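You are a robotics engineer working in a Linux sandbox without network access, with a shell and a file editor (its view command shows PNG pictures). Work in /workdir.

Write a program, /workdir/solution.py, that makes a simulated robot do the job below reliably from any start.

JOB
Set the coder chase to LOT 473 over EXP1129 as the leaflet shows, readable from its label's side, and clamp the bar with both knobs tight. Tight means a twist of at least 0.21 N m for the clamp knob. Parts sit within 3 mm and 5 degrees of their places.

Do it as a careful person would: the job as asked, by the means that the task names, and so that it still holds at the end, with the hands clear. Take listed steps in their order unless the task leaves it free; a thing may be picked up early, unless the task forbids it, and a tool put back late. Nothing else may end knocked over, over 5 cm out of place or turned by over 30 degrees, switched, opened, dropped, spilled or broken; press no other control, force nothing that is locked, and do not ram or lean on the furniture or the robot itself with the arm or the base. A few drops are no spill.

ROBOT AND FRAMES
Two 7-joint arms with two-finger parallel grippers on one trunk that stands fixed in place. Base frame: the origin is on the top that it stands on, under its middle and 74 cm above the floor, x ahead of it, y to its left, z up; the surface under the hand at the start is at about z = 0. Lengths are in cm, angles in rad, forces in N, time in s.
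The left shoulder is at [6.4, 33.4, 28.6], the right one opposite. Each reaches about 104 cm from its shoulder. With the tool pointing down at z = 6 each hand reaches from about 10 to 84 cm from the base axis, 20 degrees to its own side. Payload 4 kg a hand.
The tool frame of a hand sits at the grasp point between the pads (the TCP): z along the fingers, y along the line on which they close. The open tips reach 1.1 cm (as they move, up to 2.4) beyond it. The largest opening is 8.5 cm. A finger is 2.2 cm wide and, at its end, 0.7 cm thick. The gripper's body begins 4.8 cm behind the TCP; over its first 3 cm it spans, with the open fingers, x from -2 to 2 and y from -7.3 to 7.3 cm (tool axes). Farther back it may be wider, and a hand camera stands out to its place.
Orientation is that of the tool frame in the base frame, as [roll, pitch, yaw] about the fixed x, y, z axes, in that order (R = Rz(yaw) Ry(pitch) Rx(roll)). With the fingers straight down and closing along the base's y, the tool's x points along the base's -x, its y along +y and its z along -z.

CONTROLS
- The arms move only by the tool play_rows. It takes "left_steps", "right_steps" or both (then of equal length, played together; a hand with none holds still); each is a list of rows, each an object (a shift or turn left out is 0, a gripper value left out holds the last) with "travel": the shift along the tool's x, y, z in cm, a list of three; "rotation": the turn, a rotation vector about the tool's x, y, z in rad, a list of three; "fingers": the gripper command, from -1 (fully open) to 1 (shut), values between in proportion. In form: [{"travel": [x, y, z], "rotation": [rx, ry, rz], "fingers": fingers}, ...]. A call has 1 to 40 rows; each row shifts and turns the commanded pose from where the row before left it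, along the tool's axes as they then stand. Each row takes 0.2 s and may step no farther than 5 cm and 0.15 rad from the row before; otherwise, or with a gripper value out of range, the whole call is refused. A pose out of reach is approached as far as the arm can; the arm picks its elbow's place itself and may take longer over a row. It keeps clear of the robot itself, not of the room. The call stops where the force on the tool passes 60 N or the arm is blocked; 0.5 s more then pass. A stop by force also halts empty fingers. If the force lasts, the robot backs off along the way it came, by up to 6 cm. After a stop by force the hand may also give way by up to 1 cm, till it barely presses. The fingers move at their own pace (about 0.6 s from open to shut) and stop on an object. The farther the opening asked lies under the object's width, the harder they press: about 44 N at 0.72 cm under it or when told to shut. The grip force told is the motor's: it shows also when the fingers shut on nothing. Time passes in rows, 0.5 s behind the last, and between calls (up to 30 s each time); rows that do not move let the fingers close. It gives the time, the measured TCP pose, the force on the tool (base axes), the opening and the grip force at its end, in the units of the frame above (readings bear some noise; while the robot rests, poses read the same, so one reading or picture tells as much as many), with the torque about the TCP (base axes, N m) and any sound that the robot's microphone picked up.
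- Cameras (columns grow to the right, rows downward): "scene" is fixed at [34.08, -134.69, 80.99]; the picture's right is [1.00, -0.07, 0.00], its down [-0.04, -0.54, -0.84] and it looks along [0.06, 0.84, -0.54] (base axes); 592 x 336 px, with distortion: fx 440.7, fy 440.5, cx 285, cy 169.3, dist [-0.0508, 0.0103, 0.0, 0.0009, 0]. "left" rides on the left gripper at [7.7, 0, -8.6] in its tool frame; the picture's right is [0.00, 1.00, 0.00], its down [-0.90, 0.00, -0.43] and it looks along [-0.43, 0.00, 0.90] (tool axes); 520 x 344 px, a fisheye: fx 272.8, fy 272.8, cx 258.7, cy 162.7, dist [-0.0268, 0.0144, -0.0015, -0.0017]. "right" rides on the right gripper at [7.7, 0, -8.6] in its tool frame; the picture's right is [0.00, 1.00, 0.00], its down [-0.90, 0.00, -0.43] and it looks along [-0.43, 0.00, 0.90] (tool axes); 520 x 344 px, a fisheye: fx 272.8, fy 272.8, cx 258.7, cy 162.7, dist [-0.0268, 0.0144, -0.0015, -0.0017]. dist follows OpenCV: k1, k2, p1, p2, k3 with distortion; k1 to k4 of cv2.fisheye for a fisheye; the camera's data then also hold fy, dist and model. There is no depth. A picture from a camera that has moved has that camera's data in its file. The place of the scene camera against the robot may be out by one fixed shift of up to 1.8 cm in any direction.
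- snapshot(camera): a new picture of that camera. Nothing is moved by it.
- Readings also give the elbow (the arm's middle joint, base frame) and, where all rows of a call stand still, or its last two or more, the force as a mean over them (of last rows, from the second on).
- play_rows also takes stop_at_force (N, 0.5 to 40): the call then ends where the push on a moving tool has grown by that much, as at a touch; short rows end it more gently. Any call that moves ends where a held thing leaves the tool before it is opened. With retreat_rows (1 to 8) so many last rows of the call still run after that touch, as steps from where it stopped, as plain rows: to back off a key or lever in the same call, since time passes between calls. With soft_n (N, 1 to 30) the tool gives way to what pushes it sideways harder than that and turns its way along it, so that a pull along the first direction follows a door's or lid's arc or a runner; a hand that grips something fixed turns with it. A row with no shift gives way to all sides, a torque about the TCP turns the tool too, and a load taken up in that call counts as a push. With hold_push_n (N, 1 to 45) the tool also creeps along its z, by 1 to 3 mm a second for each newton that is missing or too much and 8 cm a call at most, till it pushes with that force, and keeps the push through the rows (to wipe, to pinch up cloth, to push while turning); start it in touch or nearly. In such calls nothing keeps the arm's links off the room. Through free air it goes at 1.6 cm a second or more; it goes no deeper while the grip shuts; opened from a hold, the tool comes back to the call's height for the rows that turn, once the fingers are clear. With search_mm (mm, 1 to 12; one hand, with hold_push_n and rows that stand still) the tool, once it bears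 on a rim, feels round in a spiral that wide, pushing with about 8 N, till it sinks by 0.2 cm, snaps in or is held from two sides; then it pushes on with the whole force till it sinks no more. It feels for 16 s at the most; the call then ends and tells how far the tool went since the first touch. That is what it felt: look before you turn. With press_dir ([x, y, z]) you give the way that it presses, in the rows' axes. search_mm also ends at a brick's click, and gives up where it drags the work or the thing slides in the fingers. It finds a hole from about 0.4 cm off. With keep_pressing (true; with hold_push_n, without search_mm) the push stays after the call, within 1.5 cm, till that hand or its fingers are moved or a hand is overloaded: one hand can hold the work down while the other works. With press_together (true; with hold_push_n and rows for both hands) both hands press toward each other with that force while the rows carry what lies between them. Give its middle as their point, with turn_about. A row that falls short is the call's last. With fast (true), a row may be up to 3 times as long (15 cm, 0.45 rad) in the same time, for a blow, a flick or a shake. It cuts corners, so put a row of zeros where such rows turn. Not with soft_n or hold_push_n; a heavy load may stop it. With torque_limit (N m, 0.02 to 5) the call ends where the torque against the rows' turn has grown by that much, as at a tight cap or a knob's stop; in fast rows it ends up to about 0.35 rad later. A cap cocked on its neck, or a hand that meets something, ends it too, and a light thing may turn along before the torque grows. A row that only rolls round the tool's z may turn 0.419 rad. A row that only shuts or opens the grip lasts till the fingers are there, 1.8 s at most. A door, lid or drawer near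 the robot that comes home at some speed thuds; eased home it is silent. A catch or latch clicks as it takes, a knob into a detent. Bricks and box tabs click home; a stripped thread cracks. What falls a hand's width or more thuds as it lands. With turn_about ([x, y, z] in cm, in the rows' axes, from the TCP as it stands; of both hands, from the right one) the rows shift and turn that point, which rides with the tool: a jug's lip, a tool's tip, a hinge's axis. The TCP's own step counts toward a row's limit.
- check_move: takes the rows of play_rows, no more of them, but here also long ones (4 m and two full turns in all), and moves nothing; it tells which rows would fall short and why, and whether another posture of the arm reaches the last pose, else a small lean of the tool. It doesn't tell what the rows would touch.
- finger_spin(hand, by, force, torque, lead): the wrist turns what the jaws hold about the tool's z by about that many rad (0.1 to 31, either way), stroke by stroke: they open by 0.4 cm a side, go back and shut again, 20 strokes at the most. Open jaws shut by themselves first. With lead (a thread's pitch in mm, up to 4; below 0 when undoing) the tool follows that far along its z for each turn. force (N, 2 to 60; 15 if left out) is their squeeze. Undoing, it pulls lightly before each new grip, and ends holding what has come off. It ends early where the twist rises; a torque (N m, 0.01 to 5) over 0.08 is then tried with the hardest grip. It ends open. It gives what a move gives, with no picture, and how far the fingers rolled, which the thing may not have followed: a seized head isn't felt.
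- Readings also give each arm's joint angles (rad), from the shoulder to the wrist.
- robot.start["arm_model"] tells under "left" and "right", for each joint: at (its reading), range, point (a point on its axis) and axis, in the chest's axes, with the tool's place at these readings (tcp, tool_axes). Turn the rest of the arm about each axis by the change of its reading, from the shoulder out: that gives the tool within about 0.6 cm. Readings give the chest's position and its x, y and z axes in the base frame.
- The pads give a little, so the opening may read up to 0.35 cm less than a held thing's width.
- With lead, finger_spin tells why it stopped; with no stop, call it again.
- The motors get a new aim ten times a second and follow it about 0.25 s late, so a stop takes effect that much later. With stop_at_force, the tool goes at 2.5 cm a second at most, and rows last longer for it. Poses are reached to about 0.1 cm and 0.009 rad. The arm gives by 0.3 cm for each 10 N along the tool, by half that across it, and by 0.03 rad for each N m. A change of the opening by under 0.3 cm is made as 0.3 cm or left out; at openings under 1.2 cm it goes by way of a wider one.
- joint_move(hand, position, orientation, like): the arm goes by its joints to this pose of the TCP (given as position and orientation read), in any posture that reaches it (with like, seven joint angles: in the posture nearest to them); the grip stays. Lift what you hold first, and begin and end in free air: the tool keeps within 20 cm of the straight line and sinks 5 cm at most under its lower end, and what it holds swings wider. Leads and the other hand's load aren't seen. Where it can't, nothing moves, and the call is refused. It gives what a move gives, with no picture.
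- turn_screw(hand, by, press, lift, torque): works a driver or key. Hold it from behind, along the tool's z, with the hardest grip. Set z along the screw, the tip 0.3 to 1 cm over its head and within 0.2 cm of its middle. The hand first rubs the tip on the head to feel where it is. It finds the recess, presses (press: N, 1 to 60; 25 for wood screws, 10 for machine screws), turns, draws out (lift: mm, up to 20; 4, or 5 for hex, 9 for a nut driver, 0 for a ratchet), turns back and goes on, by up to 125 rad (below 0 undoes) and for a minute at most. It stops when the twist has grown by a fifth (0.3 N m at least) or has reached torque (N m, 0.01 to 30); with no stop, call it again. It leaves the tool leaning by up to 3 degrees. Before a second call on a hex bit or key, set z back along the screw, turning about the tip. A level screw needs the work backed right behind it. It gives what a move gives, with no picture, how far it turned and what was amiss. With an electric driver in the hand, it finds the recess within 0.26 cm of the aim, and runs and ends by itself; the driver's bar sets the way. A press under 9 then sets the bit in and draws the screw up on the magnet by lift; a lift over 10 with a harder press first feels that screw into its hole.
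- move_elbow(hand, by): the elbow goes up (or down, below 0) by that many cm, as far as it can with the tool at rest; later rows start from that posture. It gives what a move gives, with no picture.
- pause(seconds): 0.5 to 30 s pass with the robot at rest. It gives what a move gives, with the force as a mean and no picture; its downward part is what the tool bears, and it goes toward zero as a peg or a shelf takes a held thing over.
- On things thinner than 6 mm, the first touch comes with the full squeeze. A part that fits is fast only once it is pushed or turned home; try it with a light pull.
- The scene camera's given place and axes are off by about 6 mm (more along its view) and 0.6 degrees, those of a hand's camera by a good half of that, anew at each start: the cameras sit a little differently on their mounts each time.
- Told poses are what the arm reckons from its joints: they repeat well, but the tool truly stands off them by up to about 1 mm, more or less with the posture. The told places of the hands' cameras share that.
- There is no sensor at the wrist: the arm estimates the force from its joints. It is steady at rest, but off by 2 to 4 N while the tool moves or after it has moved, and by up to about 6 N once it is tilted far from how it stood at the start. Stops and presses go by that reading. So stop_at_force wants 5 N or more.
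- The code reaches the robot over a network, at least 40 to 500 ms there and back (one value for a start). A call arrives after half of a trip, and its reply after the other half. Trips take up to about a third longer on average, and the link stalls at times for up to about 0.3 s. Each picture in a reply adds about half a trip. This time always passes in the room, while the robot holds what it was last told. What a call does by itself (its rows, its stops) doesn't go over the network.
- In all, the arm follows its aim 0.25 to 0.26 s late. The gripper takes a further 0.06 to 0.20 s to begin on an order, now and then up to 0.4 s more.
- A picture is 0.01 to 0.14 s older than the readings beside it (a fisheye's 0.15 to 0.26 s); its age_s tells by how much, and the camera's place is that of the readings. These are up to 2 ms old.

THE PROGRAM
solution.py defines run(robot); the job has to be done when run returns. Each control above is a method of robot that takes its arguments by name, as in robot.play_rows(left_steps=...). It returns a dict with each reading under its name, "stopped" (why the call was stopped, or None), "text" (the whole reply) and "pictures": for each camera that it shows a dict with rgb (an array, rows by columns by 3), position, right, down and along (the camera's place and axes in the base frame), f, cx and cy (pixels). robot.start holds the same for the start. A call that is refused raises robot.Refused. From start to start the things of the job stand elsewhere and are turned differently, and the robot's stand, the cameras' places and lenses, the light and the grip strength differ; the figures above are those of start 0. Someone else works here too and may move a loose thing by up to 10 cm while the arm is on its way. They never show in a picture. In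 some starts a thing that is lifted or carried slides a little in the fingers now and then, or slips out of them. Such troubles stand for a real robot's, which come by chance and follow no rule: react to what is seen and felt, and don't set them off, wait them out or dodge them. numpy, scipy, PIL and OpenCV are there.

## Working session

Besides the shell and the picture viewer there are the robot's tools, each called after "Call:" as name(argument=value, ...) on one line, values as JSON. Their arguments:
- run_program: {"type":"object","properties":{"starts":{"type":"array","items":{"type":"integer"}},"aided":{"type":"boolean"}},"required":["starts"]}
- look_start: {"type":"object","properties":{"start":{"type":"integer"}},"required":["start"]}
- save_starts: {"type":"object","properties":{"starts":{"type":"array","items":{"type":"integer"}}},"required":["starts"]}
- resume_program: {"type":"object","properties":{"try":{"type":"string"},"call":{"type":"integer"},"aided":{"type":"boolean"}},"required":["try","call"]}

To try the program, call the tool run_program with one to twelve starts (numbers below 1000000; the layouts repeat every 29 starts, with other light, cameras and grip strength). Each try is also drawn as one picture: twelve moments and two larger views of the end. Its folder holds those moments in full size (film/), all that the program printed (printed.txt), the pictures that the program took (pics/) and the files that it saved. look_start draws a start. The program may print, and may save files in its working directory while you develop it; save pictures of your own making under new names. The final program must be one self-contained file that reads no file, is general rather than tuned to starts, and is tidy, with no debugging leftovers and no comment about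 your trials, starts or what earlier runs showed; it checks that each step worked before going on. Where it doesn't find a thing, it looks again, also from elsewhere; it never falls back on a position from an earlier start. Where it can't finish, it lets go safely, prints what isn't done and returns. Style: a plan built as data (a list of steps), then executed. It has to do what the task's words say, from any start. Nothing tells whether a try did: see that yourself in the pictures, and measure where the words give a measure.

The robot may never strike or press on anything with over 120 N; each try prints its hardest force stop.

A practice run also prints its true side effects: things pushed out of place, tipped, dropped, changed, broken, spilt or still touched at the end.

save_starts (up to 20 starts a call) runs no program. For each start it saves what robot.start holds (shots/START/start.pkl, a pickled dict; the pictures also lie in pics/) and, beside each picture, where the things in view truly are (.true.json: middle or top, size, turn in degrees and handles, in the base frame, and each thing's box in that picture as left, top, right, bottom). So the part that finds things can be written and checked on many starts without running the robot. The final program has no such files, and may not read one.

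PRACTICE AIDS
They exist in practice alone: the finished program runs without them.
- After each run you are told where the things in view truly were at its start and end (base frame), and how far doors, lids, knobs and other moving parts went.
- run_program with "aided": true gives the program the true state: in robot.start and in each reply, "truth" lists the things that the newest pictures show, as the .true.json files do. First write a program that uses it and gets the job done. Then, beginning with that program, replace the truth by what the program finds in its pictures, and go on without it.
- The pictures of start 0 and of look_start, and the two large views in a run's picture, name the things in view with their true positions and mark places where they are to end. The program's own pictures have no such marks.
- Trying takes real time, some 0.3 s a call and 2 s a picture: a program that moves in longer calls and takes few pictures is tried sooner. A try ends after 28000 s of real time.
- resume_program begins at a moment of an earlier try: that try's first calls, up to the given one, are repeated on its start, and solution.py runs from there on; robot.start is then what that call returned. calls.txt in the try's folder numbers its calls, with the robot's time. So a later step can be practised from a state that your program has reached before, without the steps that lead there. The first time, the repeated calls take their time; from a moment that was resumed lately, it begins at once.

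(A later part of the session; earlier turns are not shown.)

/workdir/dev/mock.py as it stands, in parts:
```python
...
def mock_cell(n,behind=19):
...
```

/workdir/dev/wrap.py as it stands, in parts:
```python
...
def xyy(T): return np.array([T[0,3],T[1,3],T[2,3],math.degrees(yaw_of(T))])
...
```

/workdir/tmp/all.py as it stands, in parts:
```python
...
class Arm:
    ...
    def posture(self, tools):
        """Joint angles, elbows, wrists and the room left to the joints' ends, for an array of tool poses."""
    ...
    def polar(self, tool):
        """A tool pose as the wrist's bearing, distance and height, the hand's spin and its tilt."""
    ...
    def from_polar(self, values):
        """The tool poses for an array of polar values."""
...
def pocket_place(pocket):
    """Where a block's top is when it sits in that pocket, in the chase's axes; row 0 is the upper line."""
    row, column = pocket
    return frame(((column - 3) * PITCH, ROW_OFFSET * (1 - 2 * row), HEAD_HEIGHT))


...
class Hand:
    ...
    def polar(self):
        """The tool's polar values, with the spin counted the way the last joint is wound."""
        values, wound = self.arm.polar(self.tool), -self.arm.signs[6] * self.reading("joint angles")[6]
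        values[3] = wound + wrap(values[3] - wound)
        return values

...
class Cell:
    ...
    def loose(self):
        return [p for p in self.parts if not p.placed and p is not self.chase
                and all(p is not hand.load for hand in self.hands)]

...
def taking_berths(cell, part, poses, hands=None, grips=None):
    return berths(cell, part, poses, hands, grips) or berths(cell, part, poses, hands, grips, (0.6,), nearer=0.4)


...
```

```bash
cd /workdir; cat dev/p8*.py dev/p9*.py
```

```text
# ---------------------------------------------------------------- choosing grips

RELAY_COST = 3.0
STROKE_ANGLE = 2 * math.pi / 5


@dataclass(eq=False)
class Grip:
    """The tool's pose in a part's axes, the width between the fingers, and how much is to be said against it."""
    tool: np.ndarray
    width: float
    cost: float


def pinch(point, yaw, lean, beyond, width, cost):
    """The grip whose finger tips reach so far beyond a point of the part."""
    return Grip(pointing_down(*point, yaw, lean) @ frame((0, 0, beyond - tip_reach(width))), width, cost)


def block_grips():
    """The best grip takes the head by its ends, a little to the right, so the fingers pass the block set before it."""
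    for quarter in range(4):
        yaw, width = quarter * math.pi / 2, 2 * HEAD_HALF[1 - quarter % 2]
        if quarter % 2 == 0:
            yield pinch((0.25, 0, -0.75), yaw, 0, 0.45, width, 0)
        for lean in (0, 0.16, 0.32, 0.48, 0.64, 0.79, -0.16, -0.32, -0.55, -0.79):
            yield pinch((0, 0, -0.75), yaw, lean, 0.15, width, 0.5 + 2 * abs(lean) + (lean < 0))


GRIPS = {
    "type": list(block_grips()),
    "bar": [pinch((x, 0, -0.5), 0, lean, 0.22 - 0.8 * lean, 2 * BAR_HALF[1], x - 1.8 + 8 * lean)
            for x in (1.8, 3.2, 4.6) for lean in (0, 0.2)],
    "knob": [pinch((0, 0, 0.45 * abs(lean) - 0.95), 0, lean, 0.3, 3.0, 5 * abs(lean))
             for lean in (0, 0.25, -0.25, 0.5, 0.65, 0.79)],
}


@dataclass(eq=False)
class Berth:
    """A hand at a part that has the given pose, with the opening and the way out for which there is room."""
    hand: Hand
    grip: Grip
    pose: np.ndarray
    opening: float
    rise: float
    cost: float

    def way_in(self, pose=None):
        return way_out((self.pose if pose is None else pose) @ self.grip.tool, self.rise)[::-1]


def berths(cell, part, poses, hands=None, grips=None, plays=(2.0, 1.2, 0.7), rises=(4.3, 1.0), cost=0.0, nearer=0.0):
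    """All the ways in which a hand can stand at the part, were it at one of these poses.

    With nearer, the fingers may come that much closer to the things round it.
    """
    among, found = [Box(solid.pose, solid.half - nearer) for solid in cell.low_solids(poses[0], [part])], []
    for hand, pose, grip in itertools.product(hands or cell.hands, poses, grips or GRIPS[part.kind]):
        tool, load = pose @ grip.tool, part.balls(inverse(grip.tool))
        if tool[2, 2] > -0.6 or hand.arm.posture(tool[None])[3][0] < 0:
            continue
        for rise, play in itertools.product(rises, plays):
            way = way_out(tool, rise)
            slack = min(hand.slack(way, grip.width + play, among=among).min(),
                        hand.slack(way[:1], grip.width, among=among)[0])
            if slack > 0 and hand.slack(way[-1:], grip.width + play, load)[0] > -1:
                reach = hand.arm.posture(way)[3].min()
                price = cost + grip.cost + 0.5 * (plays[0] - play) + 0.2 * (rises[0] - rise) + max(1 - 8 * reach, 0)
                found.append(Berth(hand, grip, pose, grip.width + play, rise, price + hand.shunned(way[-1])))
                break
    return sorted(found, key=lambda berth: berth.cost)


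def taking_berths(cell, part, poses, hands=None, grips=None):
    return berths(cell, part, poses, hands, grips) or berths(cell, part, poses, hands, grips, (0.6,), nearer=0.4)


def free_spots(cell, part, towards):
    """Spots of bare bench with room to set the part down and take it up again, the handiest first."""
    radius = 15 if part.kind == "bar" else 5
    bare = cv2.erode(cv2.morphologyEx(cell.top.astype(np.uint8), cv2.MORPH_CLOSE, np.ones((13, 13), np.uint8)),
                     cv2.getStructuringElement(cv2.MORPH_ELLIPSE, (21, 21)))
    spots = REACHED[::6, ::6][bare[::6, ::6] > 0]
    solids = cell.fixtures + [hand.arm.column()[0] for hand in cell.hands] + cell.low_solids(part.pose, [part], 200)
    room = np.min([solid.distance(spots + 2 * UP) for solid in solids], axis=0)
    detour = np.linalg.norm(spots - part.pose[:3, 3], axis=1) + np.linalg.norm(spots - towards[:3, 3], axis=1)
    order = np.argsort(detour - 8 * np.minimum(room, radius + 3))
    return spots[order][room[order] > (3 if part.kind == "bar" else radius)]


def standing_poses(cell, part, spot):
    """The poses in which the part has room to stand at that spot."""
    solids = cell.low_solids(frame(spot), [part]) + cell.fixtures
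    poses = [flat(*spot[:2], yaw, HEIGHTS[part.kind]) for yaw in np.arange(0, 2 * math.pi, math.pi / 4)]
    return [pose for pose in poses if min(solid.distance(part.balls(pose)[:, :3]).min() for solid in solids) > 3]


def plan_carry(cell, part, ends):
    """The berths at which to take the part and to leave it: one of the ends, or a free spot for a change of grip."""
    def price(take, leave):
        spin = abs(take.hand.arm.polar(take.way_in()[0])[3] - leave.hand.arm.polar(leave.way_in()[0])[3])
        return (take.cost + leave.cost + 0.4 * (take.hand is not cell.busy) + 1.0 * (not take.hand.calibrated)
                + 0.05 * spin)

    takes = taking_berths(cell, part, part.likes(part.pose))
    if not takes or not ends:
        raise Trouble(f"no hand has room to {'set' if takes else 'take'} {part}")
    direct = [(price(take, end), take, end) for take in takes for end in ends
              if take.hand is end.hand and take.grip is end.grip]
    best = min(direct, key=lambda option: option[0], default=(np.inf,))
    floor = takes[0].cost + ends[0].cost + ends[0].grip.cost + RELAY_COST
    for count, spot in enumerate(free_spots(cell, part, ends[0].pose)[:150]):
        if best[0] < floor + 1.5 + count / 15:
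            break
        for pose in standing_poses(cell, part, spot):
            onward = next((again.cost + end.cost for end in ends[:4]
                           for again in berths(cell, part, part.likes(pose), [end.hand], [end.grip], (2.0,), (4.3,))), None)
            for take in takes[:6] if onward is not None else ():
                for leave in berths(cell, part, [pose], [take.hand], [take.grip], (2.0,), (4.3,)):
                    best = min(best, (price(take, leave) + onward + RELAY_COST, take, leave), key=lambda o: o[0])
    if len(best) == 1:
        raise Trouble(f"there is no way to carry {part}")
    return best[1:]


def spare_berth(cell, hand):
    """Where the hand can stand the part that it holds on the bench."""
    part, grip = hand.load, Grip(inverse(hand.held_at), hand.berth.grip.width, 0)
    for spot in free_spots(cell, part, part.pose)[:100]:
        poses = standing_poses(cell, part, spot)
        found = poses and berths(cell, part, poses, [hand], [grip], (2.0,), (4.3,))
        if found:
            return min(found, key=lambda berth: berth.cost + apart(berth.pose, part.pose)[1])
    raise Trouble(f"there is no room to put {part} down")


def pocket_berths(cell, part, seat):
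    """Where the fingers have no room beside the other blocks, they let go above them and the block slides home."""
    found = berths(cell, part, [seat], plays=(0.8,), rises=(3.0,))
    for short in (1.15, 1.5):
        early = berths(cell, part, [raised(seat, short)], plays=(0.8,), rises=(3 - short,), cost=4 * short)
        found += [berth for berth in early if not any(b.hand is berth.hand and b.grip is berth.grip for b in found)]
    return sorted(found, key=lambda berth: berth.cost)


def bar_berths(cell, part, seat):
    return berths(cell, part, part.likes(seat), plays=(1.2,), rises=(3.3,))


def knob_berths(cell, part, seat):
    return berths(cell, part, part.likes(seat), None, GRIPS["knob"][:4], (1.2,), (3.0,))


def stroke(knob, grip):
    """The tool's poses as it turns a knob clockwise, from half a stroke before its pose to half a stroke behind."""
    return np.array([knob @ flat(0, 0, -angle) @ grip.tool for angle in span(STROKE_ANGLE / 2, STROKE_ANGLE / 10)])


def turning_berths(cell, part, seat):
    """The berths at a knob on its stud that leave room for a stroke, the roomiest first."""
    found, among = [], cell.low_solids(seat, [part])
    for berth in knob_berths(cell, part, seat):
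        hand, tools = berth.hand, stroke(berth.pose, berth.grip)
        if hand.slack(tools, berth.opening, among=among).min() > 0:
            room = hand.slack(np.array([raised(tool, 2) for tool in tools]), berth.opening, among=[]).min()
            berth.cost += max(1 - room / 2, 0) + 0.3 * (hand is not cell.busy) + 1.0 * (not hand.calibrated)
            found.append(berth)
    return sorted(found, key=lambda berth: berth.cost)



# ---------------------------------------------------------------- handling the parts

ON_THE_BENCH = (0.2, 0.2, 0, 0, 0, 0.05)


def wanted(cell, kind, sign=""):
    """A loose part of that kind; it is looked for if none is known."""
    def known():
        return [part for part in cell.loose() if (part.kind, part.sign) == (kind, sign)]

    if not cell.search(known, cell.last_seen.get(sign or kind)):
        raise Trouble(f"{Part(kind, None, sign)} is not in sight")
    return max(known(), key=lambda part: part.match)


def look_at(cell, hand, part):
    """Corrects the pose of a loose part from a picture taken above it."""
    picture, name = hand.picture(), str(part)
    shows = part in cell.take_in(picture)
    if part.kind == "bar" and part in cell.parts:
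        part.pose, shows = fit_part(picture, part, part.pose, (1, 1, 0, 0, 0, 0.1))
    if not shows:
        cell.forget(part)
    if not shows or str(part) != name:
        raise Trouble(f"{name} is not where it was")


def take(cell, part, berth):
    """Looks at the part from above it, grips it where it now is and lifts it."""
    hand, part.pose, part.look = berth.hand, berth.pose, None
    hand.travel(berth.way_in()[0], berth.opening)
    look_at(cell, hand, part)
    D('take', hand.name, str(part), six(inverse(berth.pose) @ part.pose), xyy(part.pose), part.match, berth.opening, six(berth.grip.tool))  #D
    again = taking_berths(cell, part, [part.pose], [hand], [berth.grip])
    if not again or max(np.divide(apart(part.pose, berth.pose), (2.5, 0.4))) > 1:
        raise Trouble(f"{part} has to be taken in another way")
    hand.berth = berth = again[0]
    way = berth.way_in()
    hand.follow(way[:6], 0.6, berth.opening)
    if hand.feel(way[6:]):
        hand.set_fingers(0)
        D('gripped', hand.opening, hand.reading("gripper_force"))  #D
        picture = hand.picture()
        pose, shows = fit_part(picture, part, part.pose, ON_THE_BENCH)
        if shows and -0.45 < hand.opening - berth.grip.width < 0.25:
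            hand.load, hand.held_at = part, inverse(picture.tool) @ pose
            if part.kind == "type":
                hand.held_at[:3, :3] = berth.grip.tool[:3, :3].T
                part.look = face_look(picture, picture.tool @ hand.held_at)
            D('held', six(berth.grip.tool @ hand.held_at))  #D
            hand.leave()
            return
    else:
        hand.failures.append(way[0])
    hand.let_go()
    raise Trouble(f"{part} was not gripped")


def measure_load(hand):
    """Corrects where the held part sits in the fingers, between which it can slide and turn; returns the picture."""
    picture, part = hand.picture(), hand.load
    expected, across = picture.tool @ hand.held_at, np.abs(hand.held_at[1, :3])
    spread = np.r_[(0.12, 0.12, 0.5) * (1.1 - across), 0.005 + 0.1 * across]
    pose, shows = fit_part(picture, part, expected, (0, 0, 0.5, 0, 0, 0) if part.kind == "knob" else spread)
    D('load', six(inverse(expected) @ pose))  #D
    if shows:
        hand.held_at = inverse(picture.tool) @ pose
    picture.blockers += Part(part.kind, picture.tool @ hand.held_at).solids()
    return picture, shows


def set_down(cell, berth):
    """Stands the held part on the bench."""
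    hand, part = berth.hand, berth.hand.load
    hand.travel(berth.way_in()[0])
    picture, _ = measure_load(hand)
    cell.take_in(picture)
    if not berths(cell, part, [berth.pose], [hand], [berth.grip], (1.2,), (berth.rise,)):
        raise Trouble(f"the place for {part} is taken")
    hand.berth = berth
    way = way_out(berth.pose @ inverse(hand.held_at), berth.rise)[::-1]
    hand.follow(way[:6], 0.6)
    hand.feel([*way[6:], raised(way[-1], -0.3)], 6)
    hand.let_go()
    part.pose = berth.pose


def bring(cell, part, seat, berths_for):
    """Gets the part into a hand with a grip that suits its seat, which is given in the chase's axes.

    The hand ends above the seat.
    """
    for _ in range(6):
        ends = berths_for(cell, part, cell.chase.pose @ seat)
        start, end = plan_carry(cell, part, ends)
        if not start.hand.calibrated:
            cell.calibrate(start.hand)
            continue
        take(cell, part, start)
        if end in ends:
            end.hand.travel(end.way_in()[0])
            end.hand.berth = end
            return end.hand
        set_down(cell, end)
    raise Trouble(f"{part} cannot be brought to its place")


def lower_into_place(cell, hand, entry, beyond=0.0):
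    """Lowers the held part to its berth, feeling for the way in where it meets an edge entry above that."""
    part, berth = hand.load, hand.berth
    place = inverse(cell.chase.pose) @ berth.pose
    for _ in range(3):
        picture, shows = measure_load(hand)
        cell.fit_chase(picture)
        goal = cell.chase.pose @ place @ inverse(hand.held_at)
        way = way_out(goal, berth.rise)[::-1]
        if not shows or apart(goal, berth.pose @ berth.grip.tool)[1] > 0.25:
            raise Trouble(f"{part} has slid too far in the fingers")
        hand.follow([tool for tool in way if tool[2, 3] > goal[2, 3] + entry + 0.5], 0.5)
        hand.feel([raised(goal, -beyond)])
        if (hand.tool - goal)[2, 3] > entry / 2:
            hand.play([{}] * 2, hold_push_n=6, search_mm=4, press_dir=(-hand.tool[2, :3]).tolist())
            D('searched', six(inverse(goal) @ hand.tool), [(k, v) for k, v in cell.readings.items() if not k.startswith(('left', 'right', 'chest', 'text', 'pict'))])  #D
        if (hand.tool - goal)[2, 3] < entry / 2:
            return
        hand.leave()
    raise Trouble(f"{part} does not go into its place")


def check_seat(cell, hand, part, seat):
    """How high the part stands above its seat, as the hand's camera shows it; None if it isn't there."""
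    part.look, seat = None, cell.chase.pose @ seat
    pose, shows = fit_part(hand.picture(), part, seat, (0.04, 0.04, 0.5, 0.003, 0.003, 0.02))
    D('seated', six(inverse(seat) @ pose), shows)  #D
    return (pose - seat)[2, 3] if shows else None


def press_home(cell, hand, seat):
    """Pushes a block down with the shut fingers."""
    tool = hand.tool
    tool[:3, 3] = (cell.chase.pose @ seat)[:3, 3] - tip_reach(0) * tool[:3, 2]
    hand.set_fingers(0)
    hand.follow([raised(tool, 4)], 0.5)
    hand.feel([tool], 12)
    hand.leave()
    hand.set_fingers(hand.berth.opening)


def recover(cell):
    """After a trouble, the hands end empty and above the parts, and the chase's place is known."""
    for hand in cell.hands:
        if hand.load:
            hand.play([{}])
            hand.leave()
        elif hand.berth:
            hand.let_go()
    if cell.leaflet is not None and not cell.search(lambda: cell.chase in cell.parts, cell.last_seen.get("chase")):
        raise Trouble("the chase is not in sight")
    for hand in cell.hands:
        if hand.load:
            set_down(cell, spare_berth(cell, hand))


# ---------------------------------------------------------------- the steps of the job

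LEAD, THREAD_LENGTH, TWIST = 0.125, 0.78, 0.4


def survey(cell):
    cell.look_round()
    cell.search(lambda: cell.chase in cell.parts and not cell.lacking())
    if cell.chase not in cell.parts:
        raise Trouble("the chase is not in sight")


def set_type(cell, sign, pocket):
    part, seat = wanted(cell, "type", sign), pocket_place(pocket)
    hand = bring(cell, part, seat, pocket_berths)
    short = (hand.berth.pose - cell.chase.pose @ seat)[2, 3]
    lower_into_place(cell, hand, TYPE_HEIGHT - HEAD_HEIGHT - short)
    hand.let_go()
    height = check_seat(cell, hand, part, seat)
    if height is not None and height > 0.45:
        press_home(cell, hand, seat)
        height = check_seat(cell, hand, part, seat)
    if height is None or height > 0.45:
        cell.forget(part)
        raise Trouble(f"{part} does not sit in its pocket")
    part.pose, part.placed, cell.filled[pocket] = cell.chase.pose @ seat, True, part


def lay_bar(cell):
    part, seat = wanted(cell, "bar"), frame((0, 0, SHOULDER + BAR_HEIGHT))
    hand = bring(cell, part, seat, bar_berths)
    lower_into_place(cell, hand, STUD_TIP - SHOULDER, 0.2)
    hand.let_go()
    height = check_seat(cell, hand, part, seat)
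    if height is None or height > 0.45:
        cell.forget(part)
        raise Trouble("the bar does not lie on the type")
    part.pose, part.placed = cell.chase.pose @ seat, True


def knob_place(x):
    return frame((x, 0, SHOULDER + BAR_HEIGHT + KNOB_HEIGHT))


def put_knob(cell, x):
    part, seat = wanted(cell, "knob"), raised(knob_place(x), THREAD_LENGTH)
    hand = bring(cell, part, seat, knob_berths)
    lower_into_place(cell, hand, STUD_TIP - SHOULDER - BAR_HEIGHT - THREAD_LENGTH, 0.3)
    hand.let_go()
    height = check_seat(cell, hand, part, seat)
    if height is None:
        cell.forget(part)
        raise Trouble("the knob does not sit on its stud")
    part.pose, part.placed = cell.chase.pose @ seat, True


def turn_tight(hand, part, knob, lowest):
    """Turns the knob between the fingers, stroke by stroke, until the twist has risen to TWIST three times over.

    After each stroke the hand takes for the stud's axis the place to which the knob has drawn it.
    """
    grip, stops, way = hand.berth.grip, 0, stroke(knob, hand.berth.grip)
    for _ in range(round(2 * math.pi / STROKE_ANGLE * (THREAD_LENGTH / LEAD + 4))):
        at = int(np.argmin([apart(hand.tool, tool)[1] for tool in way]))
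        hand.follow(way[max(at - 1, 0)::-1])
        hand.set_fingers(0)
        if hand.opening < grip.width - 0.7:
            raise Trouble("the knob is not between the fingers")
        stopped = hand.play(rows_along(way[0], list(way[1:]), 0.5 if stops else 1), torque_limit=TWIST)["stopped"]
        stops = stops + 1 if stopped and "torque" in stopped else 0
        held = hand.tool @ inverse(grip.tool)
        sunk = (STROKE_ANGLE / 2 - yaw_of(inverse(knob) @ held)) / (2 * math.pi) * LEAD
        D('stroke', stops, hand.opening, hand.reading("moment")[2], hand.reading("contact_force"), hand.reading("joint angles")[2], six(inverse(knob) @ held))  #D
        knob = shifted(knob, (*(held - knob)[:2, 3] / 2, max(-sunk, lowest - knob[2, 3])))
        part.pose, way = shifted(part.pose, (0, 0, (knob - part.pose)[2, 3])), stroke(knob, grip)
        hand.set_fingers(hand.berth.opening)
        if stops == 3:
            return hand.follow(way[1:len(way) // 2 + 1])
    raise Trouble("the knob does not get tight")


def tighten_knob(cell, x):
    seat = knob_place(x)
    part = min(cell.parts, key=lambda p: apart(p.pose, cell.chase.pose @ seat)[0] + 99 * (p.kind != "knob"))
    berth = next(iter(turning_berths(cell, part, cell.chase.pose @ seat)), None)
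    if berth is None:
        raise Trouble("no hand has room to turn the knob")
    hand, place = berth.hand, inverse(cell.chase.pose) @ berth.pose
    if not hand.calibrated:
        cell.calibrate(hand)
    hand.travel(berth.way_in()[0], berth.opening)
    hand.berth = berth
    cell.fit_chase(hand.picture())
    lowest = (cell.chase.pose @ seat)[2, 3]
    knob = raised(cell.chase.pose @ place, part.pose[2, 3] - lowest)
    way = berth.way_in(knob)
    hand.follow(way[1:-3], 0.6)
    if not hand.feel(way[-3:]):
        raise Trouble("the fingers do not get round the knob")
    try:
        turn_tight(hand, part, knob, lowest)
    except Trouble:
        hand.failures.append(berth.way_in()[0])
        raise
    hand.leave()
    height = check_seat(cell, hand, part, seat)
    if part.pose[2, 3] > lowest + 0.2 and (height is None or height > 0.4):
        raise Trouble("the knob sticks before it is down")


def clear_hands(cell):
    for hand in cell.hands:
        hand.withdraw()


LINES = ("LOT 473", "EXP1129")
PLAN = [
    ("find the parts", survey),
    *((f"set {sign} in line {row + 1}", set_type, sign, (row, column))
      for row, line in enumerate(LINES) for column, sign in enumerate(line) if sign != " "),
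    ("lay the bar over the studs", lay_bar),
    ("put a knob on the left stud", put_knob, -STUD_X),
    ("put a knob on the right stud", put_knob, STUD_X),
    ("tighten the left knob", tighten_knob, -STUD_X),
    ("tighten the right knob", tighten_knob, STUD_X),
    ("clear the hands", clear_hands),
]


def attempt(cell, name, step, *arguments):
    """Does a step, and does it again after a trouble; tells whether it is done."""
    for count in range(8):
        try:
            if count:
                recover(cell)
            step(cell, *arguments)
            return True
        except Trouble as trouble:
            print(f"{name}: {trouble}")
            D('TROUBLE', trouble)  #D
    return False


def run(robot):
    cell = Cell(robot)
    for index, step in enumerate(PLAN):
        if SKIP(cell, index): continue  #D
        if not attempt(cell, *step):
            for last_step in (recover, clear_hands):
                with contextlib.suppress(Trouble):
                    last_step(cell)
            print("Not done:", "; ".join(name for name, *_ in PLAN[index:]))
            return
    print("The chase is set and clamped.")
```

```bash
cd /workdir; cat dev/wrap.py dev/mock.py tmp/m.py dev/lg dev/ed.py dev/load.py
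```

```text
import pickle,time,os
_run=run
_LOG=open('log.txt','w');_N=[0]
def D(*a):
    print(*[np.round(x,3).tolist() if isinstance(x,(np.ndarray,float)) else x for x in a],file=_LOG,flush=True)
def xyy(T): return np.array([T[0,3],T[1,3],T[2,3],math.degrees(yaw_of(T))])
def six(T): return np.r_[T[:3,3],np.degrees(turn_vector(T[:3,:3]))]
RESUME=globals().get('RESUME');ONLY=globals().get('ONLY')
def SKIP(cell,index):
    if RESUME:
        if index<RESUME[1]: return True
        if index==RESUME[1]:
            class U(pickle.Unpickler):
                def persistent_load(s,k): return {'robot':cell.robot,'cell':cell,'bank':cell.bank}.get(k) if k in('robot','cell','bank') else globals()[k]
            vars(cell).update(U(open(f'/workdir/runs/{RESUME[0]}/state{index}.pkl','rb')).load())
            cell.readings=cell.robot.start if 'left_position' in cell.robot.start else cell.readings
    if ONLY and index not in ONLY: return True
    D('=====',index,PLAN[index][0],cell.readings['time'],'call',_N[0])
    if index:
        class P(pickle.Pickler):
            def persistent_id(s,o):
                if o is cell.robot: return 'robot'
                if o is cell: return 'cell'
                if o is cell.bank: return 'bank'
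                if isinstance(o,type) and globals().get(o.__name__) is o and o.__module__==Cell.__module__: return o.__name__
        d=dict(vars(cell));d['pictures']=[];d['readings']={k:v for k,v in cell.readings.items() if k!='pictures'}
        keep=[h.last_picture for h in cell.hands]
        for h in cell.hands:
            h.last_picture=p=copy.copy(h.last_picture);p.rgb=np.zeros(p.rgb.shape[:2]+(0,));p.blue=p.light=None
        P(open(f'state{index}.pkl','wb')).dump(d)
        for h,p in zip(cell.hands,keep): h.last_picture=p
def run(robot):
    rec=[];t0=time.time()
    def pack(r):
        r=dict(r)
        if r.get('pictures'): r['pictures']={c:{**d,'rgb':cv2.imencode('.png',d['rgb'])[1]} for c,d in r['pictures'].items()}
        return r
    class R:
        start=robot.start; Refused=robot.Refused
        def __getattr__(s,k):
            def f(**a):
                _N[0]+=1
                try: r=getattr(robot,k)(**a)
                except robot.Refused as e:
                    rec.append((k,a,str(e)));D('#',len(rec),k,'REFUSED',e);raise
                rec.append((k,a,pack(r)))
                if r.get('sound') or r.get('sounds'): D('#',len(rec),'SOUND',r.get('sound') or r.get('sounds'))
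                if k=='check_move':
                    if 'fall short' in r['text']: D('#',len(rec),r['text'][:5],r['text'].split('(',1)[-1][:100])
                elif k=='snapshot': D('#',len(rec),'snap',a['camera'])
                elif k!='play_rows' or r.get('stopped'): D('#',len(rec),k,{x:y for x,y in a.items() if 'steps' not in x and x not in('position','orientation','like')},(r.get('stopped') or '').split('; the commanded')[0][:160],r.get('time'))
                return r
            return f
    r=R()
    if RESUME:
        r.start={**pickle.load(open(f'/workdir/runs/{RESUME[0]}/rec.pkl','rb'))['start'],**{k:v for k,v in robot.start.items() if k not in('pictures','arm_model')}}
        r.start['pictures']={c:{**d,'rgb':cv2.imdecode(d['rgb'],1)} for c,d in r.start['pictures'].items()}
    try: _run(r)
    finally:
        D('real',round(time.time()-t0),'cpu',round(time.process_time()))
        pickle.dump({'start':pack(r.start),'rec':rec},open('rec.pkl','wb'))
exec(open('/workdir/dev/load.py').read())
ROOMS=pickle.load(open('/workdir/tmp/rooms.pkl','rb'))
class Mock:
    class Refused(Exception): pass
    def __init__(s,n):
        s.start=pickle.load(open(f'/workdir/shots/{n}/start.pkl','rb'));s.r={k:v for k,v in s.start.items() if k not in('pictures','arm_model')}
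        s.arms={h:Arm(h,s.start) for h in('left','right')};s.rows=0;s.r['stopped']=None
    def put(s,h,T):
        q,e,_,_=s.arms[h].posture(T[None]);s.r=dict(s.r)
        s.r[h+'_position']=T[:3,3];s.r[h+'_orientation']=Rotation.from_matrix(T[:3,:3]).as_euler('xyz');s.r[h+'_joint angles']=q[0];s.r[h+'_elbow']=e[0]
    def check_move(s,**k): return {'text':'every row is in reach'}
    def play_rows(s,left_steps=None,right_steps=None,**k):
        for h,rows in(('left',left_steps),('right',right_steps)):
            if rows:
                assert len(rows)<=40;T=tool_from(s.r,h);s.rows+=len(rows)+2.5
                for r in rows:
                    assert np.linalg.norm(r.get('travel',0))<=5 and np.linalg.norm(r.get('rotation',0))<=.15
                    T=T@frame(r.get('travel',(0,0,0)),r.get('rotation',(0,0,0)))
                    if 'fingers' in r: s.r[h+'_gripper_width']=(1-r['fingers'])*4.25
                s.put(h,T)
        return s.r
    def move_elbow(s,**k): return s.r
    def joint_move(s,**k): return s.r
def mock_cell(n,behind=19):
    m=Mock(n);c=Cell(m);L,tr=ROOMS[n%29]
    for h in c.hands:
        p=h.polar;m.put(h.name,h.arm.from_polar(np.array([[p[0],33,38,-math.copysign(2.1,p[3]),0,0]]))[0]);c.readings=m.r
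    c.leaflet=L;c.fixtures=MAST+leaflet_solids(L)+[box(L@frame((0,behind,0)),(-200,0,-10),(200,50,200))]
    c.trays=[box(t,(-7.9,-5.7,-.4),(7.9,5.7,2.4)) for t in tr]
    for t in truth(n):
        k='type' if 'type' in t['name'] else t['name'].split()[-1]
        p=Part(k,tpose(t),tname(t) if k=='type' else '');c.parts.append(p)
        if k=='chase': c.chase=p
    c.top=(apply(inverse(L),REACHED)[...,1]<0)&(apply(inverse(L),REACHED)[...,1]>-48)&(np.abs(apply(inverse(L),REACHED)[...,0])<50)
    c.choose_rests()
    return m,c
def D(*a): pass
exec(open('/workdir/dev/mock.py').read())
ORDER=[('type',s,pocket_place(p),pocket_berths) for s,p in zip("LOT473EXP1129",[(0,c) for c in(0,1,2,4,5,6)]+[(1,c) for c in range(7)])]
ORDER+=[('bar','',frame((0,0,2.5)),bar_berths)]+[('knob','',frame((x,0,4.4+.75)),knob_berths) for x in(-10.2,10.2)]
def gname(b):
    g=b.grip;return f"{b.hand.name[0]}{'L' if g.width>2.5 else 's'}{round(math.degrees(math.acos(min(1,-g.tool[2,2]))))}"
for n in map(int,sys.argv[2:]):
    m,c=mock_cell(n);t=time.time();out=[];c.chase.pose[2,3]=2.7
    for h in c.hands: h.calibrated=True
    for kind,sg,seat,bf in ORDER:
        part=([p for p in c.loose() if (p.kind,p.sign)==(kind,sg)] or [None])[0]
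        if part is None and kind=='knob': part=Part('knob',knob0);c.parts.append(part)
        if part is None: continue
        if kind=='knob': knob0=part.pose
        s=(sg or kind)+':'
        try:
            for i in range(3 if kind!='type' or sys.argv[1]=='all' else 0):
                ends=bf(c,part,c.chase.pose@seat);a,b=plan_carry(c,part,ends);h=a.hand;h.berth=a
                m.r[h.name+'_gripper_width']=a.opening;h.travel(a.way_in()[0]);h.load,h.held_at=part,inverse(a.grip.tool);m.r[h.name+'_gripper_width']=a.grip.width
                h.travel(b.way_in()[0]);h.load=None;part.pose=b.pose
                s+=gname(a)+('' if b in ends else '>')+('^' if b in ends and b.rise<2 else '')+(f'({len(ends)})' if kind!='type' else '')
                if b in ends: break
        except Trouble as e:
            s+=' !!'+str(e)
            for h in c.hands: h.load=None
        part.pose=c.chase.pose@seat;part.placed=True
        if kind=='knob':
            tb=turning_berths(c,part,raised(part.pose,-.75));s+=' turn:'+(f'{gname(tb[0])}({len(tb)},{tb[0].cost:.1f})' if tb else '!!')
        if s[-1]!=':': out.append(s)
    print(n,' '.join(out),f'{time.time()-t:.0f}s rows {m.rows*.2:.0f}s',flush=True)
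#!/bin/bash
grep -v "^new\|^# .* snap\|^  fit type\|move_elbow" /workdir/runs/$1/log.txt | sed -E 's/\((left|right) hand\): the force on the tool changed by as much as was asked//; s/, /,/g; s/-0\.0\b/0/g; s/\b0\.0\b/0/g' | cut -c1-${2:-200}
def sub(f,a,b):
    import glob
    f=glob.glob(f'/workdir/dev/{f}_*.py')[0];s=open(f).read();assert s.count(a)==1,(f,a,s.count(a));open(f,'w').write(s.replace(a,b))
def cut(f,a,b,new):
    import glob
    f=glob.glob(f'/workdir/dev/{f}_*.py')[0];s=open(f).read();i=s.index(a);j=s.index(b,i) if b else len(s);open(f,'w').write(s[:i]+new+s[j:])
import sys,pickle,glob,json,time
src=''.join(open(f).read() for f in sorted(glob.glob('/workdir/dev/p[0-9]*.py')))
exec(compile(src,'/workdir/tmp/all.py','exec')); open('/workdir/tmp/all.py','w').write(src)
np.set_printoptions(precision=2,suppress=True,linewidth=170)
def tool_from(r,h):
    T=np.eye(4);T[:3,3]=r[h+'_position'];T[:3,:3]=Rotation.from_euler('xyz',r[h+'_orientation']).as_matrix();return T
def mkpic(c,data,r,arms):
    bl=list(MAST)
    for h,A in arms.items():
        T=tool_from(r,h)
        if h==c: bl+=A.solids(T,np.array(r[h+'_elbow']))[:3]+finger_boxes(T,r[h+'_gripper_width'])
        else: bl+=A.solids(T,np.array(r[h+'_elbow']))+finger_boxes(T,r[h+'_gripper_width'])+[rod(apply(T,(0,0,-13)),apply(T,(7,0,-13)),5)]
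    p=Picture(data,bl);p.name=c;return p
def start_pics(st):
    arms={h:Arm(h,st) for h in('left','right')}
    return [mkpic(c,d,st,arms) for c,d in st['pictures'].items()]
def run_pics(path):
    K=pickle.load(open(path,'rb'));st=K['start'];arms={h:Arm(h,st) for h in('left','right')}
    return start_pics(st),[mkpic(p[0],p[1],p[2],arms) for p in K['pics']]
def xyy(T): return np.array([T[0,3],T[1,3],math.degrees(yaw_of(T))])
def truth(s):
    T={}
    for c in ['scene','right','left']:
        for t in json.load(open(f'/workdir/shots/{s%29}/pics/000_{c}.true.json'))['things']: T[(t['name'],tuple(t['centre']))]=t
    return list(T.values())
def draw(p,pts,s=2,col=(0,255,255),im=None):
    if im is None: im=cv2.resize(p.rgb[...,::-1].astype(np.uint8),None,fx=s,fy=s,interpolation=cv2.INTER_CUBIC)
    uv=p.project(np.asarray(pts,float).reshape(-1,3))
    for u in uv[p.inside(uv)]: cv2.circle(im,(int(round((u[0]+.5)*s-.5)),int(round((u[1]+.5)*s-.5))),1,col,-1)
    return im
NAMES={'letter l':'L','letter o':'O','letter t':'T','four':'4','seven':'7','three':'3','letter e':'E','letter x':'X','letter p':'P','one':'1','two':'2','nine':'9'}
def tname(t): return NAMES.get(t['name'].replace(' type block',''),t['name'].split()[-1])
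def tpose(t): return flat(*t['centre'][:2],math.radians(t['yaw']),t['foot_top_z'][1] if 'chase' not in t['name'] else 2.5)
def D(*a): print(*[np.round(x,3).tolist() if isinstance(x,(np.ndarray,float)) else x for x in a])
def six(T): return np.r_[T[:3,3],np.degrees(turn_vector(T[:3,:3]))]
def unpack(r):
    if isinstance(r,dict) and r.get('pictures'):
        r=dict(r);r['pictures']={c:{**d,'rgb':cv2.imdecode(d['rgb'],1)} for c,d in r['pictures'].items()}
    return r
def load_rec(run):
    K=pickle.load(open(glob.glob(f'/workdir/runs/{run}/rec.pkl')[0],'rb'));return unpack(K['start']),K['rec']
def rec_pics(run):
    st,rec=load_rec(run);arms={h:Arm(h,st) for h in('left','right')};r=st;out={}
    for i,(k,a,x) in enumerate(rec):
        if k=='snapshot':
            p=out[i+1]=mkpic(a['camera'],unpack(x)['pictures'][a['camera']],r,arms);p.readings=r;p.number=i+1
            if p.name!='scene': p.tool=p.told@inverse(Picture(st['pictures'][p.name],[]).told)@tool_from(st,p.name)
        elif k!='check_move' and isinstance(x,dict): r=x
    return out
class End(BaseException): pass
class Replay:
    class Refused(Exception): pass
    def __init__(s,run,upto=10**9): s.start,s.rec=load_rec(run);s.i=0;s.upto=upto
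    def __getattr__(s,k):
        def f(**a):
            if s.i>=min(len(s.rec),s.upto): raise End()
            n,_,r=s.rec[s.i];s.i+=1
            if n!=k: raise End(f'diverged at {s.i}: {k} vs {n}')
            if isinstance(r,str): raise s.Refused(r)
            return unpack(r)
        return f
```

```bash
cd /workdir; cat tmp/top.py; time python3 tmp/m.py all 18; cat > tmp/r.py <<'E'
exec(open('/workdir/dev/mock.py').read())
for n in range(29):
    m,c=mock_cell(n)
    print(n,'leaf',xyy(c.leaflet).round(),'chase',xyy(c.chase.pose).round(),[ (h.name[0],h.arm.polar(h.rest)[0].round(2)) for h in c.hands], 'n parts',len(c.parts))
E
python3 tmp/r.py
```

```text
exec(open('/workdir/dev/mock.py').read())
def top(n,S=4.2):
    m,c=mock_cell(n)
    im=np.full((int(100*S),int(140*S),3),255,np.uint8)
    P=lambda p:(int((70-p[1])*S),int((80-p[0])*S))
    def bx(b,col):
        pts=np.array([P(apply(b.pose,b.half*s)) for s in itertools.product((-1,1),repeat=3)],np.int32)
        cv2.polylines(im,[cv2.convexHull(pts)],True,col,1)
    for s in c.fixtures+c.trays+[x for h in c.hands for x in h.arm.column()]:
        if isinstance(s,Box): bx(s,(120,120,120))
        else: cv2.circle(im,P(s.a),int(s.radius*S),(0,0,0),1);cv2.line(im,P(s.a),P(s.b),(0,0,0),1)
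    for p in c.parts:
        for s in p.solids(): bx(s,{'type':(0,0,200),'bar':(0,150,0),'knob':(255,0,0),'chase':(0,0,0)}[p.kind])
        if p.sign: cv2.putText(im,p.sign,P(p.pose[:3,3]+(0,-2,0)),0,.4,(0,0,200),1)
    cv2.circle(im,P(apply(c.chase.pose,(0,-4.5,0))),3,(255,0,0),-1)
    for h in c.hands: cv2.circle(im,P(h.rest[:3,3]),8,(0,150,255),2)
    cv2.putText(im,str(n),(5,25),0,.9,(0,0,0),2)
    return im
ims=[top(int(n)) for n in sys.argv[1:]]
while len(ims)%2: ims.append(ims[0]*0)
cv2.imwrite('/workdir/tmp/a.png',np.vstack([np.hstack(ims[i:i+2]) for i in range(0,len(ims),2)]))
18 L:rL0>rL9 O:lL32^ T:rL0 4:lL9 7:lL9 3:lL0 E:rL0 X:rL9 P:rL0 1:lL18 1:rL0 2:lL0 9:rs37>lL0 bar:rL0(9) knob:rL14(35) turn:rL0(19,0.2) knob:lL0(41) turn:lL0(23,0.0) 20s rows 235s
0 leaf [ 51. -10. -43.] chase [ 40. -26. -35.] [('l', np.float64(-0.6)), ('r', np.float64(-0.38))] n parts 16
1 leaf [ 43.  -6. -97.] chase [ 22.   1. -90.] [('l', np.float64(0.33)), ('r', np.float64(0.19))] n parts 16
2 leaf [ 51. -10. -45.] chase [ 39. -26. -54.] [('l', np.float64(-0.6)), ('r', np.float64(-0.34))] n parts 16
3 leaf [ 52. -11. -50.] chase [ 36. -26. -45.] [('l', np.float64(-0.51)), ('r', np.float64(-0.35))] n parts 16
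4 leaf [ 54. -13. -45.] chase [ 36. -28. -54.] [('l', np.float64(-0.59)), ('r', np.float64(-0.36))] n parts 16
5 leaf [ 52. -14. -50.] chase [ 29. -32. -12.] [('l', np.float64(-0.62)), ('r', np.float64(-0.32))] n parts 16
6 leaf [ 49.  -8. -49.] chase [ 36. -26. -45.] [('l', np.float64(-0.52)), ('r', np.float64(-0.32))] n parts 16
7 leaf [ 52. -10. -45.] chase [ 36. -27. -46.] [('l', np.float64(-0.59)), ('r', np.float64(-0.36))] n parts 16
8 leaf [ 54. -15. -46.] chase [ 36. -26. -45.] [('l', np.float64(-0.6)), ('r', np.float64(-0.4))] n parts 16
9 leaf [ 45.   8. -90.] chase [ 21.   4. -91.] [('l', np.float64(0.35)), ('r', np.float64(-0.33))] n parts 16
10 leaf [ 47.  -5. -44.] chase [ 31. -30. 167.] [('l', np.float64(-0.62)), ('r', np.float64(-0.38))] n parts 16
11 leaf [ 50.  -8. -44.] chase [ 34. -26. -48.] [('l', np.float64(-0.61)), ('r', np.float64(-0.3))] n parts 16
12 leaf [ 44.  -4. -88.] chase [ 21.   1. -91.] [('l', np.float64(0.34)), ('r', np.float64(-0.35))] n parts 16
13 leaf [ 47. -16. -44.] chase [ 28. -25. -46.] [('l', np.float64(-0.79)), ('r', np.float64(-0.36))] n parts 16
14 leaf [ 46.  -5. -48.] chase [  28.  -33. -105.] [('l', np.float64(-0.55)), ('r', np.float64(-0.39))] n parts 16
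15 leaf [ 50.  -8. -51.] chase [ 36. -26. -45.] [('l', np.float64(-0.52)), ('r', np.float64(-0.32))] n parts 16
16 leaf [  51.   14. -136.] chase [  30.   28. -135.] [('l', np.float64(0.31)), ('r', np.float64(0.73))] n parts 16
17 leaf [ 51.  -9. -47.] chase [ 36. -28. -56.] [('l', np.float64(-0.61)), ('r', np.float64(-0.31))] n parts 16
18 leaf [  47.   12. -135.] chase [27. 33. 51.] [('l', np.float64(0.4)), ('r', np.float64(0.68))] n parts 16
19 leaf [ 48.  -7. -45.] chase [ 37. -23. -48.] [('l', np.float64(-0.62)), ('r', np.float64(-0.32))] n parts 16
20 leaf [ 53. -10. -43.] chase [ 36. -26. -45.] [('l', np.float64(-0.57)), ('r', np.float64(-0.38))] n parts 16
21 leaf [  44.   11. -138.] chase [  33.   29. -133.] [('l', np.float64(0.35)), ('r', np.float64(0.81))] n parts 16
22 leaf [ 55. -14. -45.] chase [ 36. -27. -47.] [('l', np.float64(-0.58)), ('r', np.float64(-0.4))] n parts 16
23 leaf [ 54. -15. -43.] chase [ 36. -25. -43.] [('l', np.float64(-0.69)), ('r', np.float64(-0.33))] n parts 16
24 leaf [ 44.  -2. -88.] chase [14.  3. 86.] [('l', np.float64(0.36)), ('r', np.float64(-0.32))] n parts 16
25 leaf [ 56. -16. -43.] chase [ 33. -26. -45.] [('l', np.float64(-0.68)), ('r', np.float64(-0.36))] n parts 16
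26 leaf [ 49.  -8. -41.] chase [ 35. -26. -44.] [('l', np.float64(-0.61)), ('r', np.float64(-0.31))] n parts 16
27 leaf [ 49.  -8. -48.] chase [ 36. -25. -47.] [('l', np.float64(-0.62)), ('r', np.float64(-0.34))] n parts 16
28 leaf [  48.   14. -135.] chase [  28.   25. -136.] [('l', np.float64(0.36)), ('r', np.float64(0.77))] n parts 16
real	0m20.065s
user	0m20.101s
sys	0m0.056s
```

```bash
cd /workdir; python3 tmp/top.py 18 0 1 13
```

```text
(no output)
```

View /workdir/tmp/a.png

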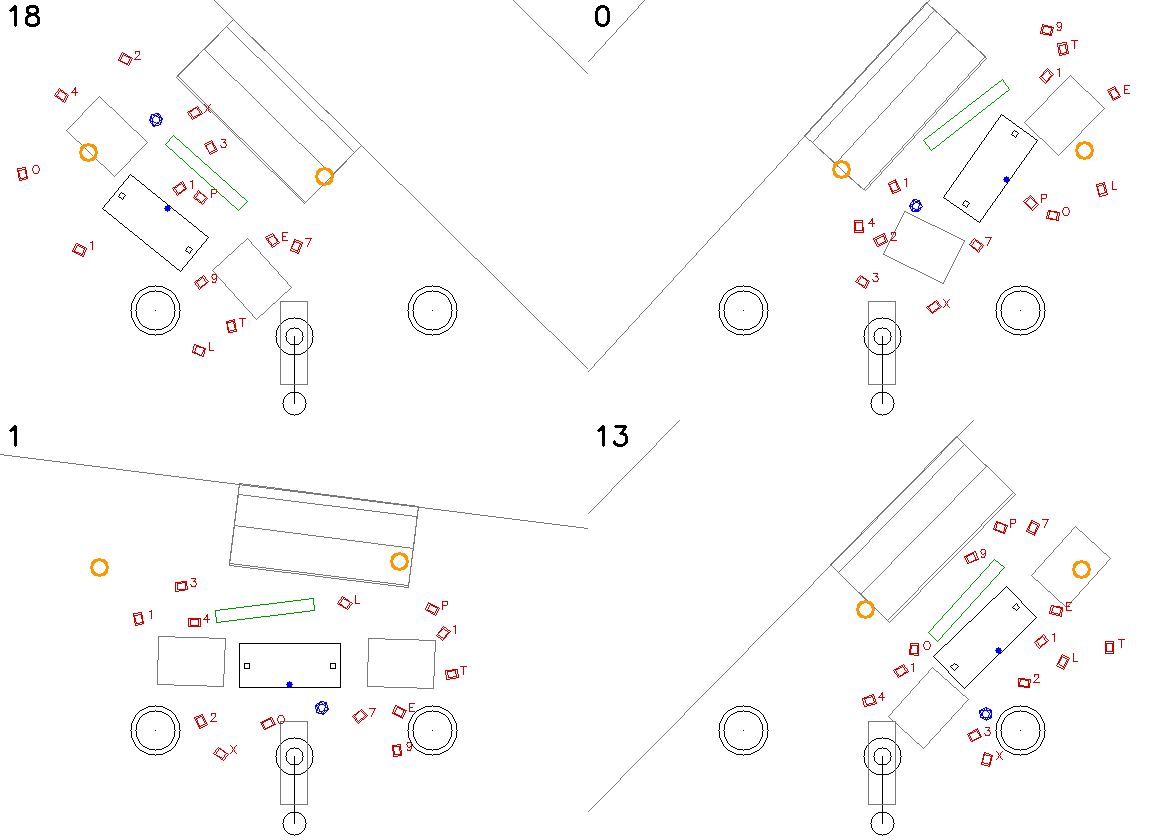

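```bash
cd /workdir; cat > tmp/r.py <<'E'
exec(open('/workdir/dev/mock.py').read())
ORDER=[('type',s,pocket_place(p),pocket_berths) for s,p in zip("LOT473EXP1129",[(0,c) for c in(0,1,2,4,5,6)]+[(1,c) for c in range(7)])]
A=mock_cell(0)[1].hands[0].arm
print(A.upper,A.fore,A.hand,A.limits)
for o,h in[(41,41),(33,38),(28,38),(25,8),(20,8),(30,8),(24,38),(30,50)]:
    T=A.from_polar(np.array([[0,o,h,0,0,0.]]));print(o,h,A.posture(T)[0][0].round(2),A.posture(T)[3].round(2))
for n in map(int,sys.argv[1:]):
  for out in (41,28):
    m,c=mock_cell(n);c.chase.pose[2,3]=2.7;res=[]
    for h in c.hands:
        p=h.arm.polar(h.rest);p[1]=out;p[2]=41 if out==41 else 38;h.rest=h.arm.from_polar(p[None])[0]
    for kind,sg,seat,bf in ORDER:
        part=[p for p in c.loose() if (p.kind,p.sign)==(kind,sg)][0]
        e=bf(c,part,c.chase.pose@seat);t=taking_berths(c,part,[part.pose])
        res.append(f'{sg}:{t[0].cost:.1f}/{e[0].cost:.1f}');part.pose=c.chase.pose@seat;part.placed=True
    print(n,out,' '.join(res))
E
python3 tmp/r.py 18 13 24 10 14 5 21
```

```text
42.07859874471146 31.438065243341796 30.950158452417398 [[-3.05  3.05]
 [-2.2   2.2 ]
 [-3.05  3.05]
 [ 0.03  2.53]
 [-3.05  3.05]
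 [-2.04  2.04]
 [-3.05  3.05]]
41 41 [-0.    0.23  0.    1.34  0.    1.57 -0.  ] [0.39]
33 38 [-0.    0.04  0.    1.66  0.    1.44 -0.  ] [0.52]
28 38 [-0.   -0.08  0.    1.77  0.    1.44 -0.  ] [0.52]
25 8 [-0.    0.42  0.    2.47  0.    0.25 -0.  ] [0.05]
20 8 [-0.    0.38  0.    2.62  0.    0.14 -0.  ] [-0.11]
30 8 [-0.    0.47  0.    2.32  0.    0.35 -0.  ] [0.2]
24 38 [-0.   -0.17  0.    1.85  0.    1.46 -0.  ] [0.5]
30 50 [-0.   -0.01  0.    1.33  0.    1.83 -0.  ] [0.14]
18 41 L:0.0/0.8 O:0.0/6.8 T:0.0/0.0 4:0.0/0.8 7:0.0/1.1 3:0.0/0.8 E:0.0/0.0 X:0.0/0.0 P:0.0/0.0 1:1.3/0.0 1:0.0/0.2 2:0.0/0.4 9:1.1/0.0
18 28 L:0.8/0.0 O:0.0/0.0 T:0.0/1.9 4:0.0/1.1 7:0.0/1.1 3:0.0/0.8 E:0.0/0.0 X:0.0/0.0 P:0.0/1.1 1:1.3/1.1 1:0.0/0.8 2:0.0/0.4 9:1.1/0.0
13 41 L:1.1/0.0 O:0.0/0.0 T:0.0/0.0 4:0.0/0.0 7:0.0/0.0 3:1.5/0.0 E:0.0/0.0 X:1.5/0.0 P:0.0/0.0 1:0.0/0.0 1:0.8/0.0 2:1.8/0.0 9:0.0/0.0
13 28 L:1.8/0.0 O:0.0/0.0 T:0.0/0.0 4:0.0/0.0 7:0.0/0.0 3:1.5/0.0 E:0.0/0.0 X:1.5/0.0 P:0.0/0.0 1:0.0/0.0 1:1.1/0.0 2:1.8/0.9 9:0.0/0.6
24 41 L:0.0/5.4 O:0.0/6.8 T:0.0/6.8 4:0.1/0.8 7:0.0/0.0 3:1.8/0.0 E:0.0/0.0 X:0.0/0.0 P:0.0/0.0 1:0.0/0.0 1:0.8/0.0 2:0.0/0.0 9:0.0/0.0
24 28 L:0.0/5.4 O:0.0/6.8 T:0.0/6.8 4:0.1/0.8 7:0.0/0.0 3:1.8/0.0 E:0.0/0.0 X:0.0/0.0 P:0.0/0.0 1:0.0/0.0 1:0.9/0.0 2:0.0/0.0 9:0.0/0.0
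10 41 L:0.0/0.0 O:0.0/0.0 T:0.0/0.3 4:0.0/0.0 7:0.0/0.0 3:0.5/0.0 E:0.0/0.0 X:0.0/0.0 P:0.0/0.0 1:0.5/0.0 1:0.0/0.0 2:0.0/0.0 9:0.0/0.0
10 28 L:0.0/0.0 O:0.0/0.0 T:0.0/0.3 4:0.0/1.1 7:0.0/0.8 3:0.5/0.8 E:0.0/0.0 X:0.0/0.0 P:0.0/0.0 1:0.5/0.0 1:0.0/0.0 2:0.0/0.0 9:0.0/0.0
14 41 L:0.0/0.0 O:0.0/0.0 T:0.0/0.0 4:0.0/0.8 7:0.0/0.8 3:0.0/0.8 E:0.0/0.0 X:0.0/0.0 P:0.0/0.0 1:0.0/0.0 1:0.0/0.0 2:0.0/5.4 9:0.0/5.4
14 28 L:0.0/0.0 O:0.0/0.3 T:0.0/0.5 4:0.0/0.8 7:0.0/0.8 3:0.0/0.8 E:0.0/0.0 X:0.0/0.0 P:0.0/5.4 1:0.0/5.4 1:0.0/5.4 2:0.0/5.7 9:0.0/5.7
5 41 L:0.0/0.0 O:0.0/0.0 T:0.0/0.0 4:0.0/0.0 7:0.0/0.0 3:1.8/0.0 E:0.0/0.8 X:0.5/0.0 P:0.0/0.0 1:0.0/0.6 1:0.0/0.7 2:0.0/0.2 9:0.5/0.0
5 28 L:0.0/0.0 O:0.0/0.0 T:0.0/1.6 4:0.0/0.4 7:0.0/0.0 3:1.8/0.0 E:0.0/2.6 X:0.5/2.1 P:0.0/2.1 1:0.0/1.9 1:0.0/0.7 2:0.0/0.2 9:0.5/0.0
21 41 L:0.0/0.0 O:0.2/0.0 T:0.0/0.0 4:0.4/0.0 7:0.0/0.0 3:0.0/0.0 E:2.1/0.0 X:0.0/0.0 P:0.0/0.0 1:0.0/0.0 1:1.1/0.0 2:1.5/0.0 9:0.0/0.0
21 28 L:0.0/0.0 O:0.2/0.0 T:0.0/0.0 4:0.4/0.0 7:0.5/0.0 3:0.0/0.0 E:2.1/0.0 X:0.0/0.0 P:0.0/0.2 1:0.0/0.6 1:1.1/0.8 2:1.5/0.0 9:0.0/0.0
```

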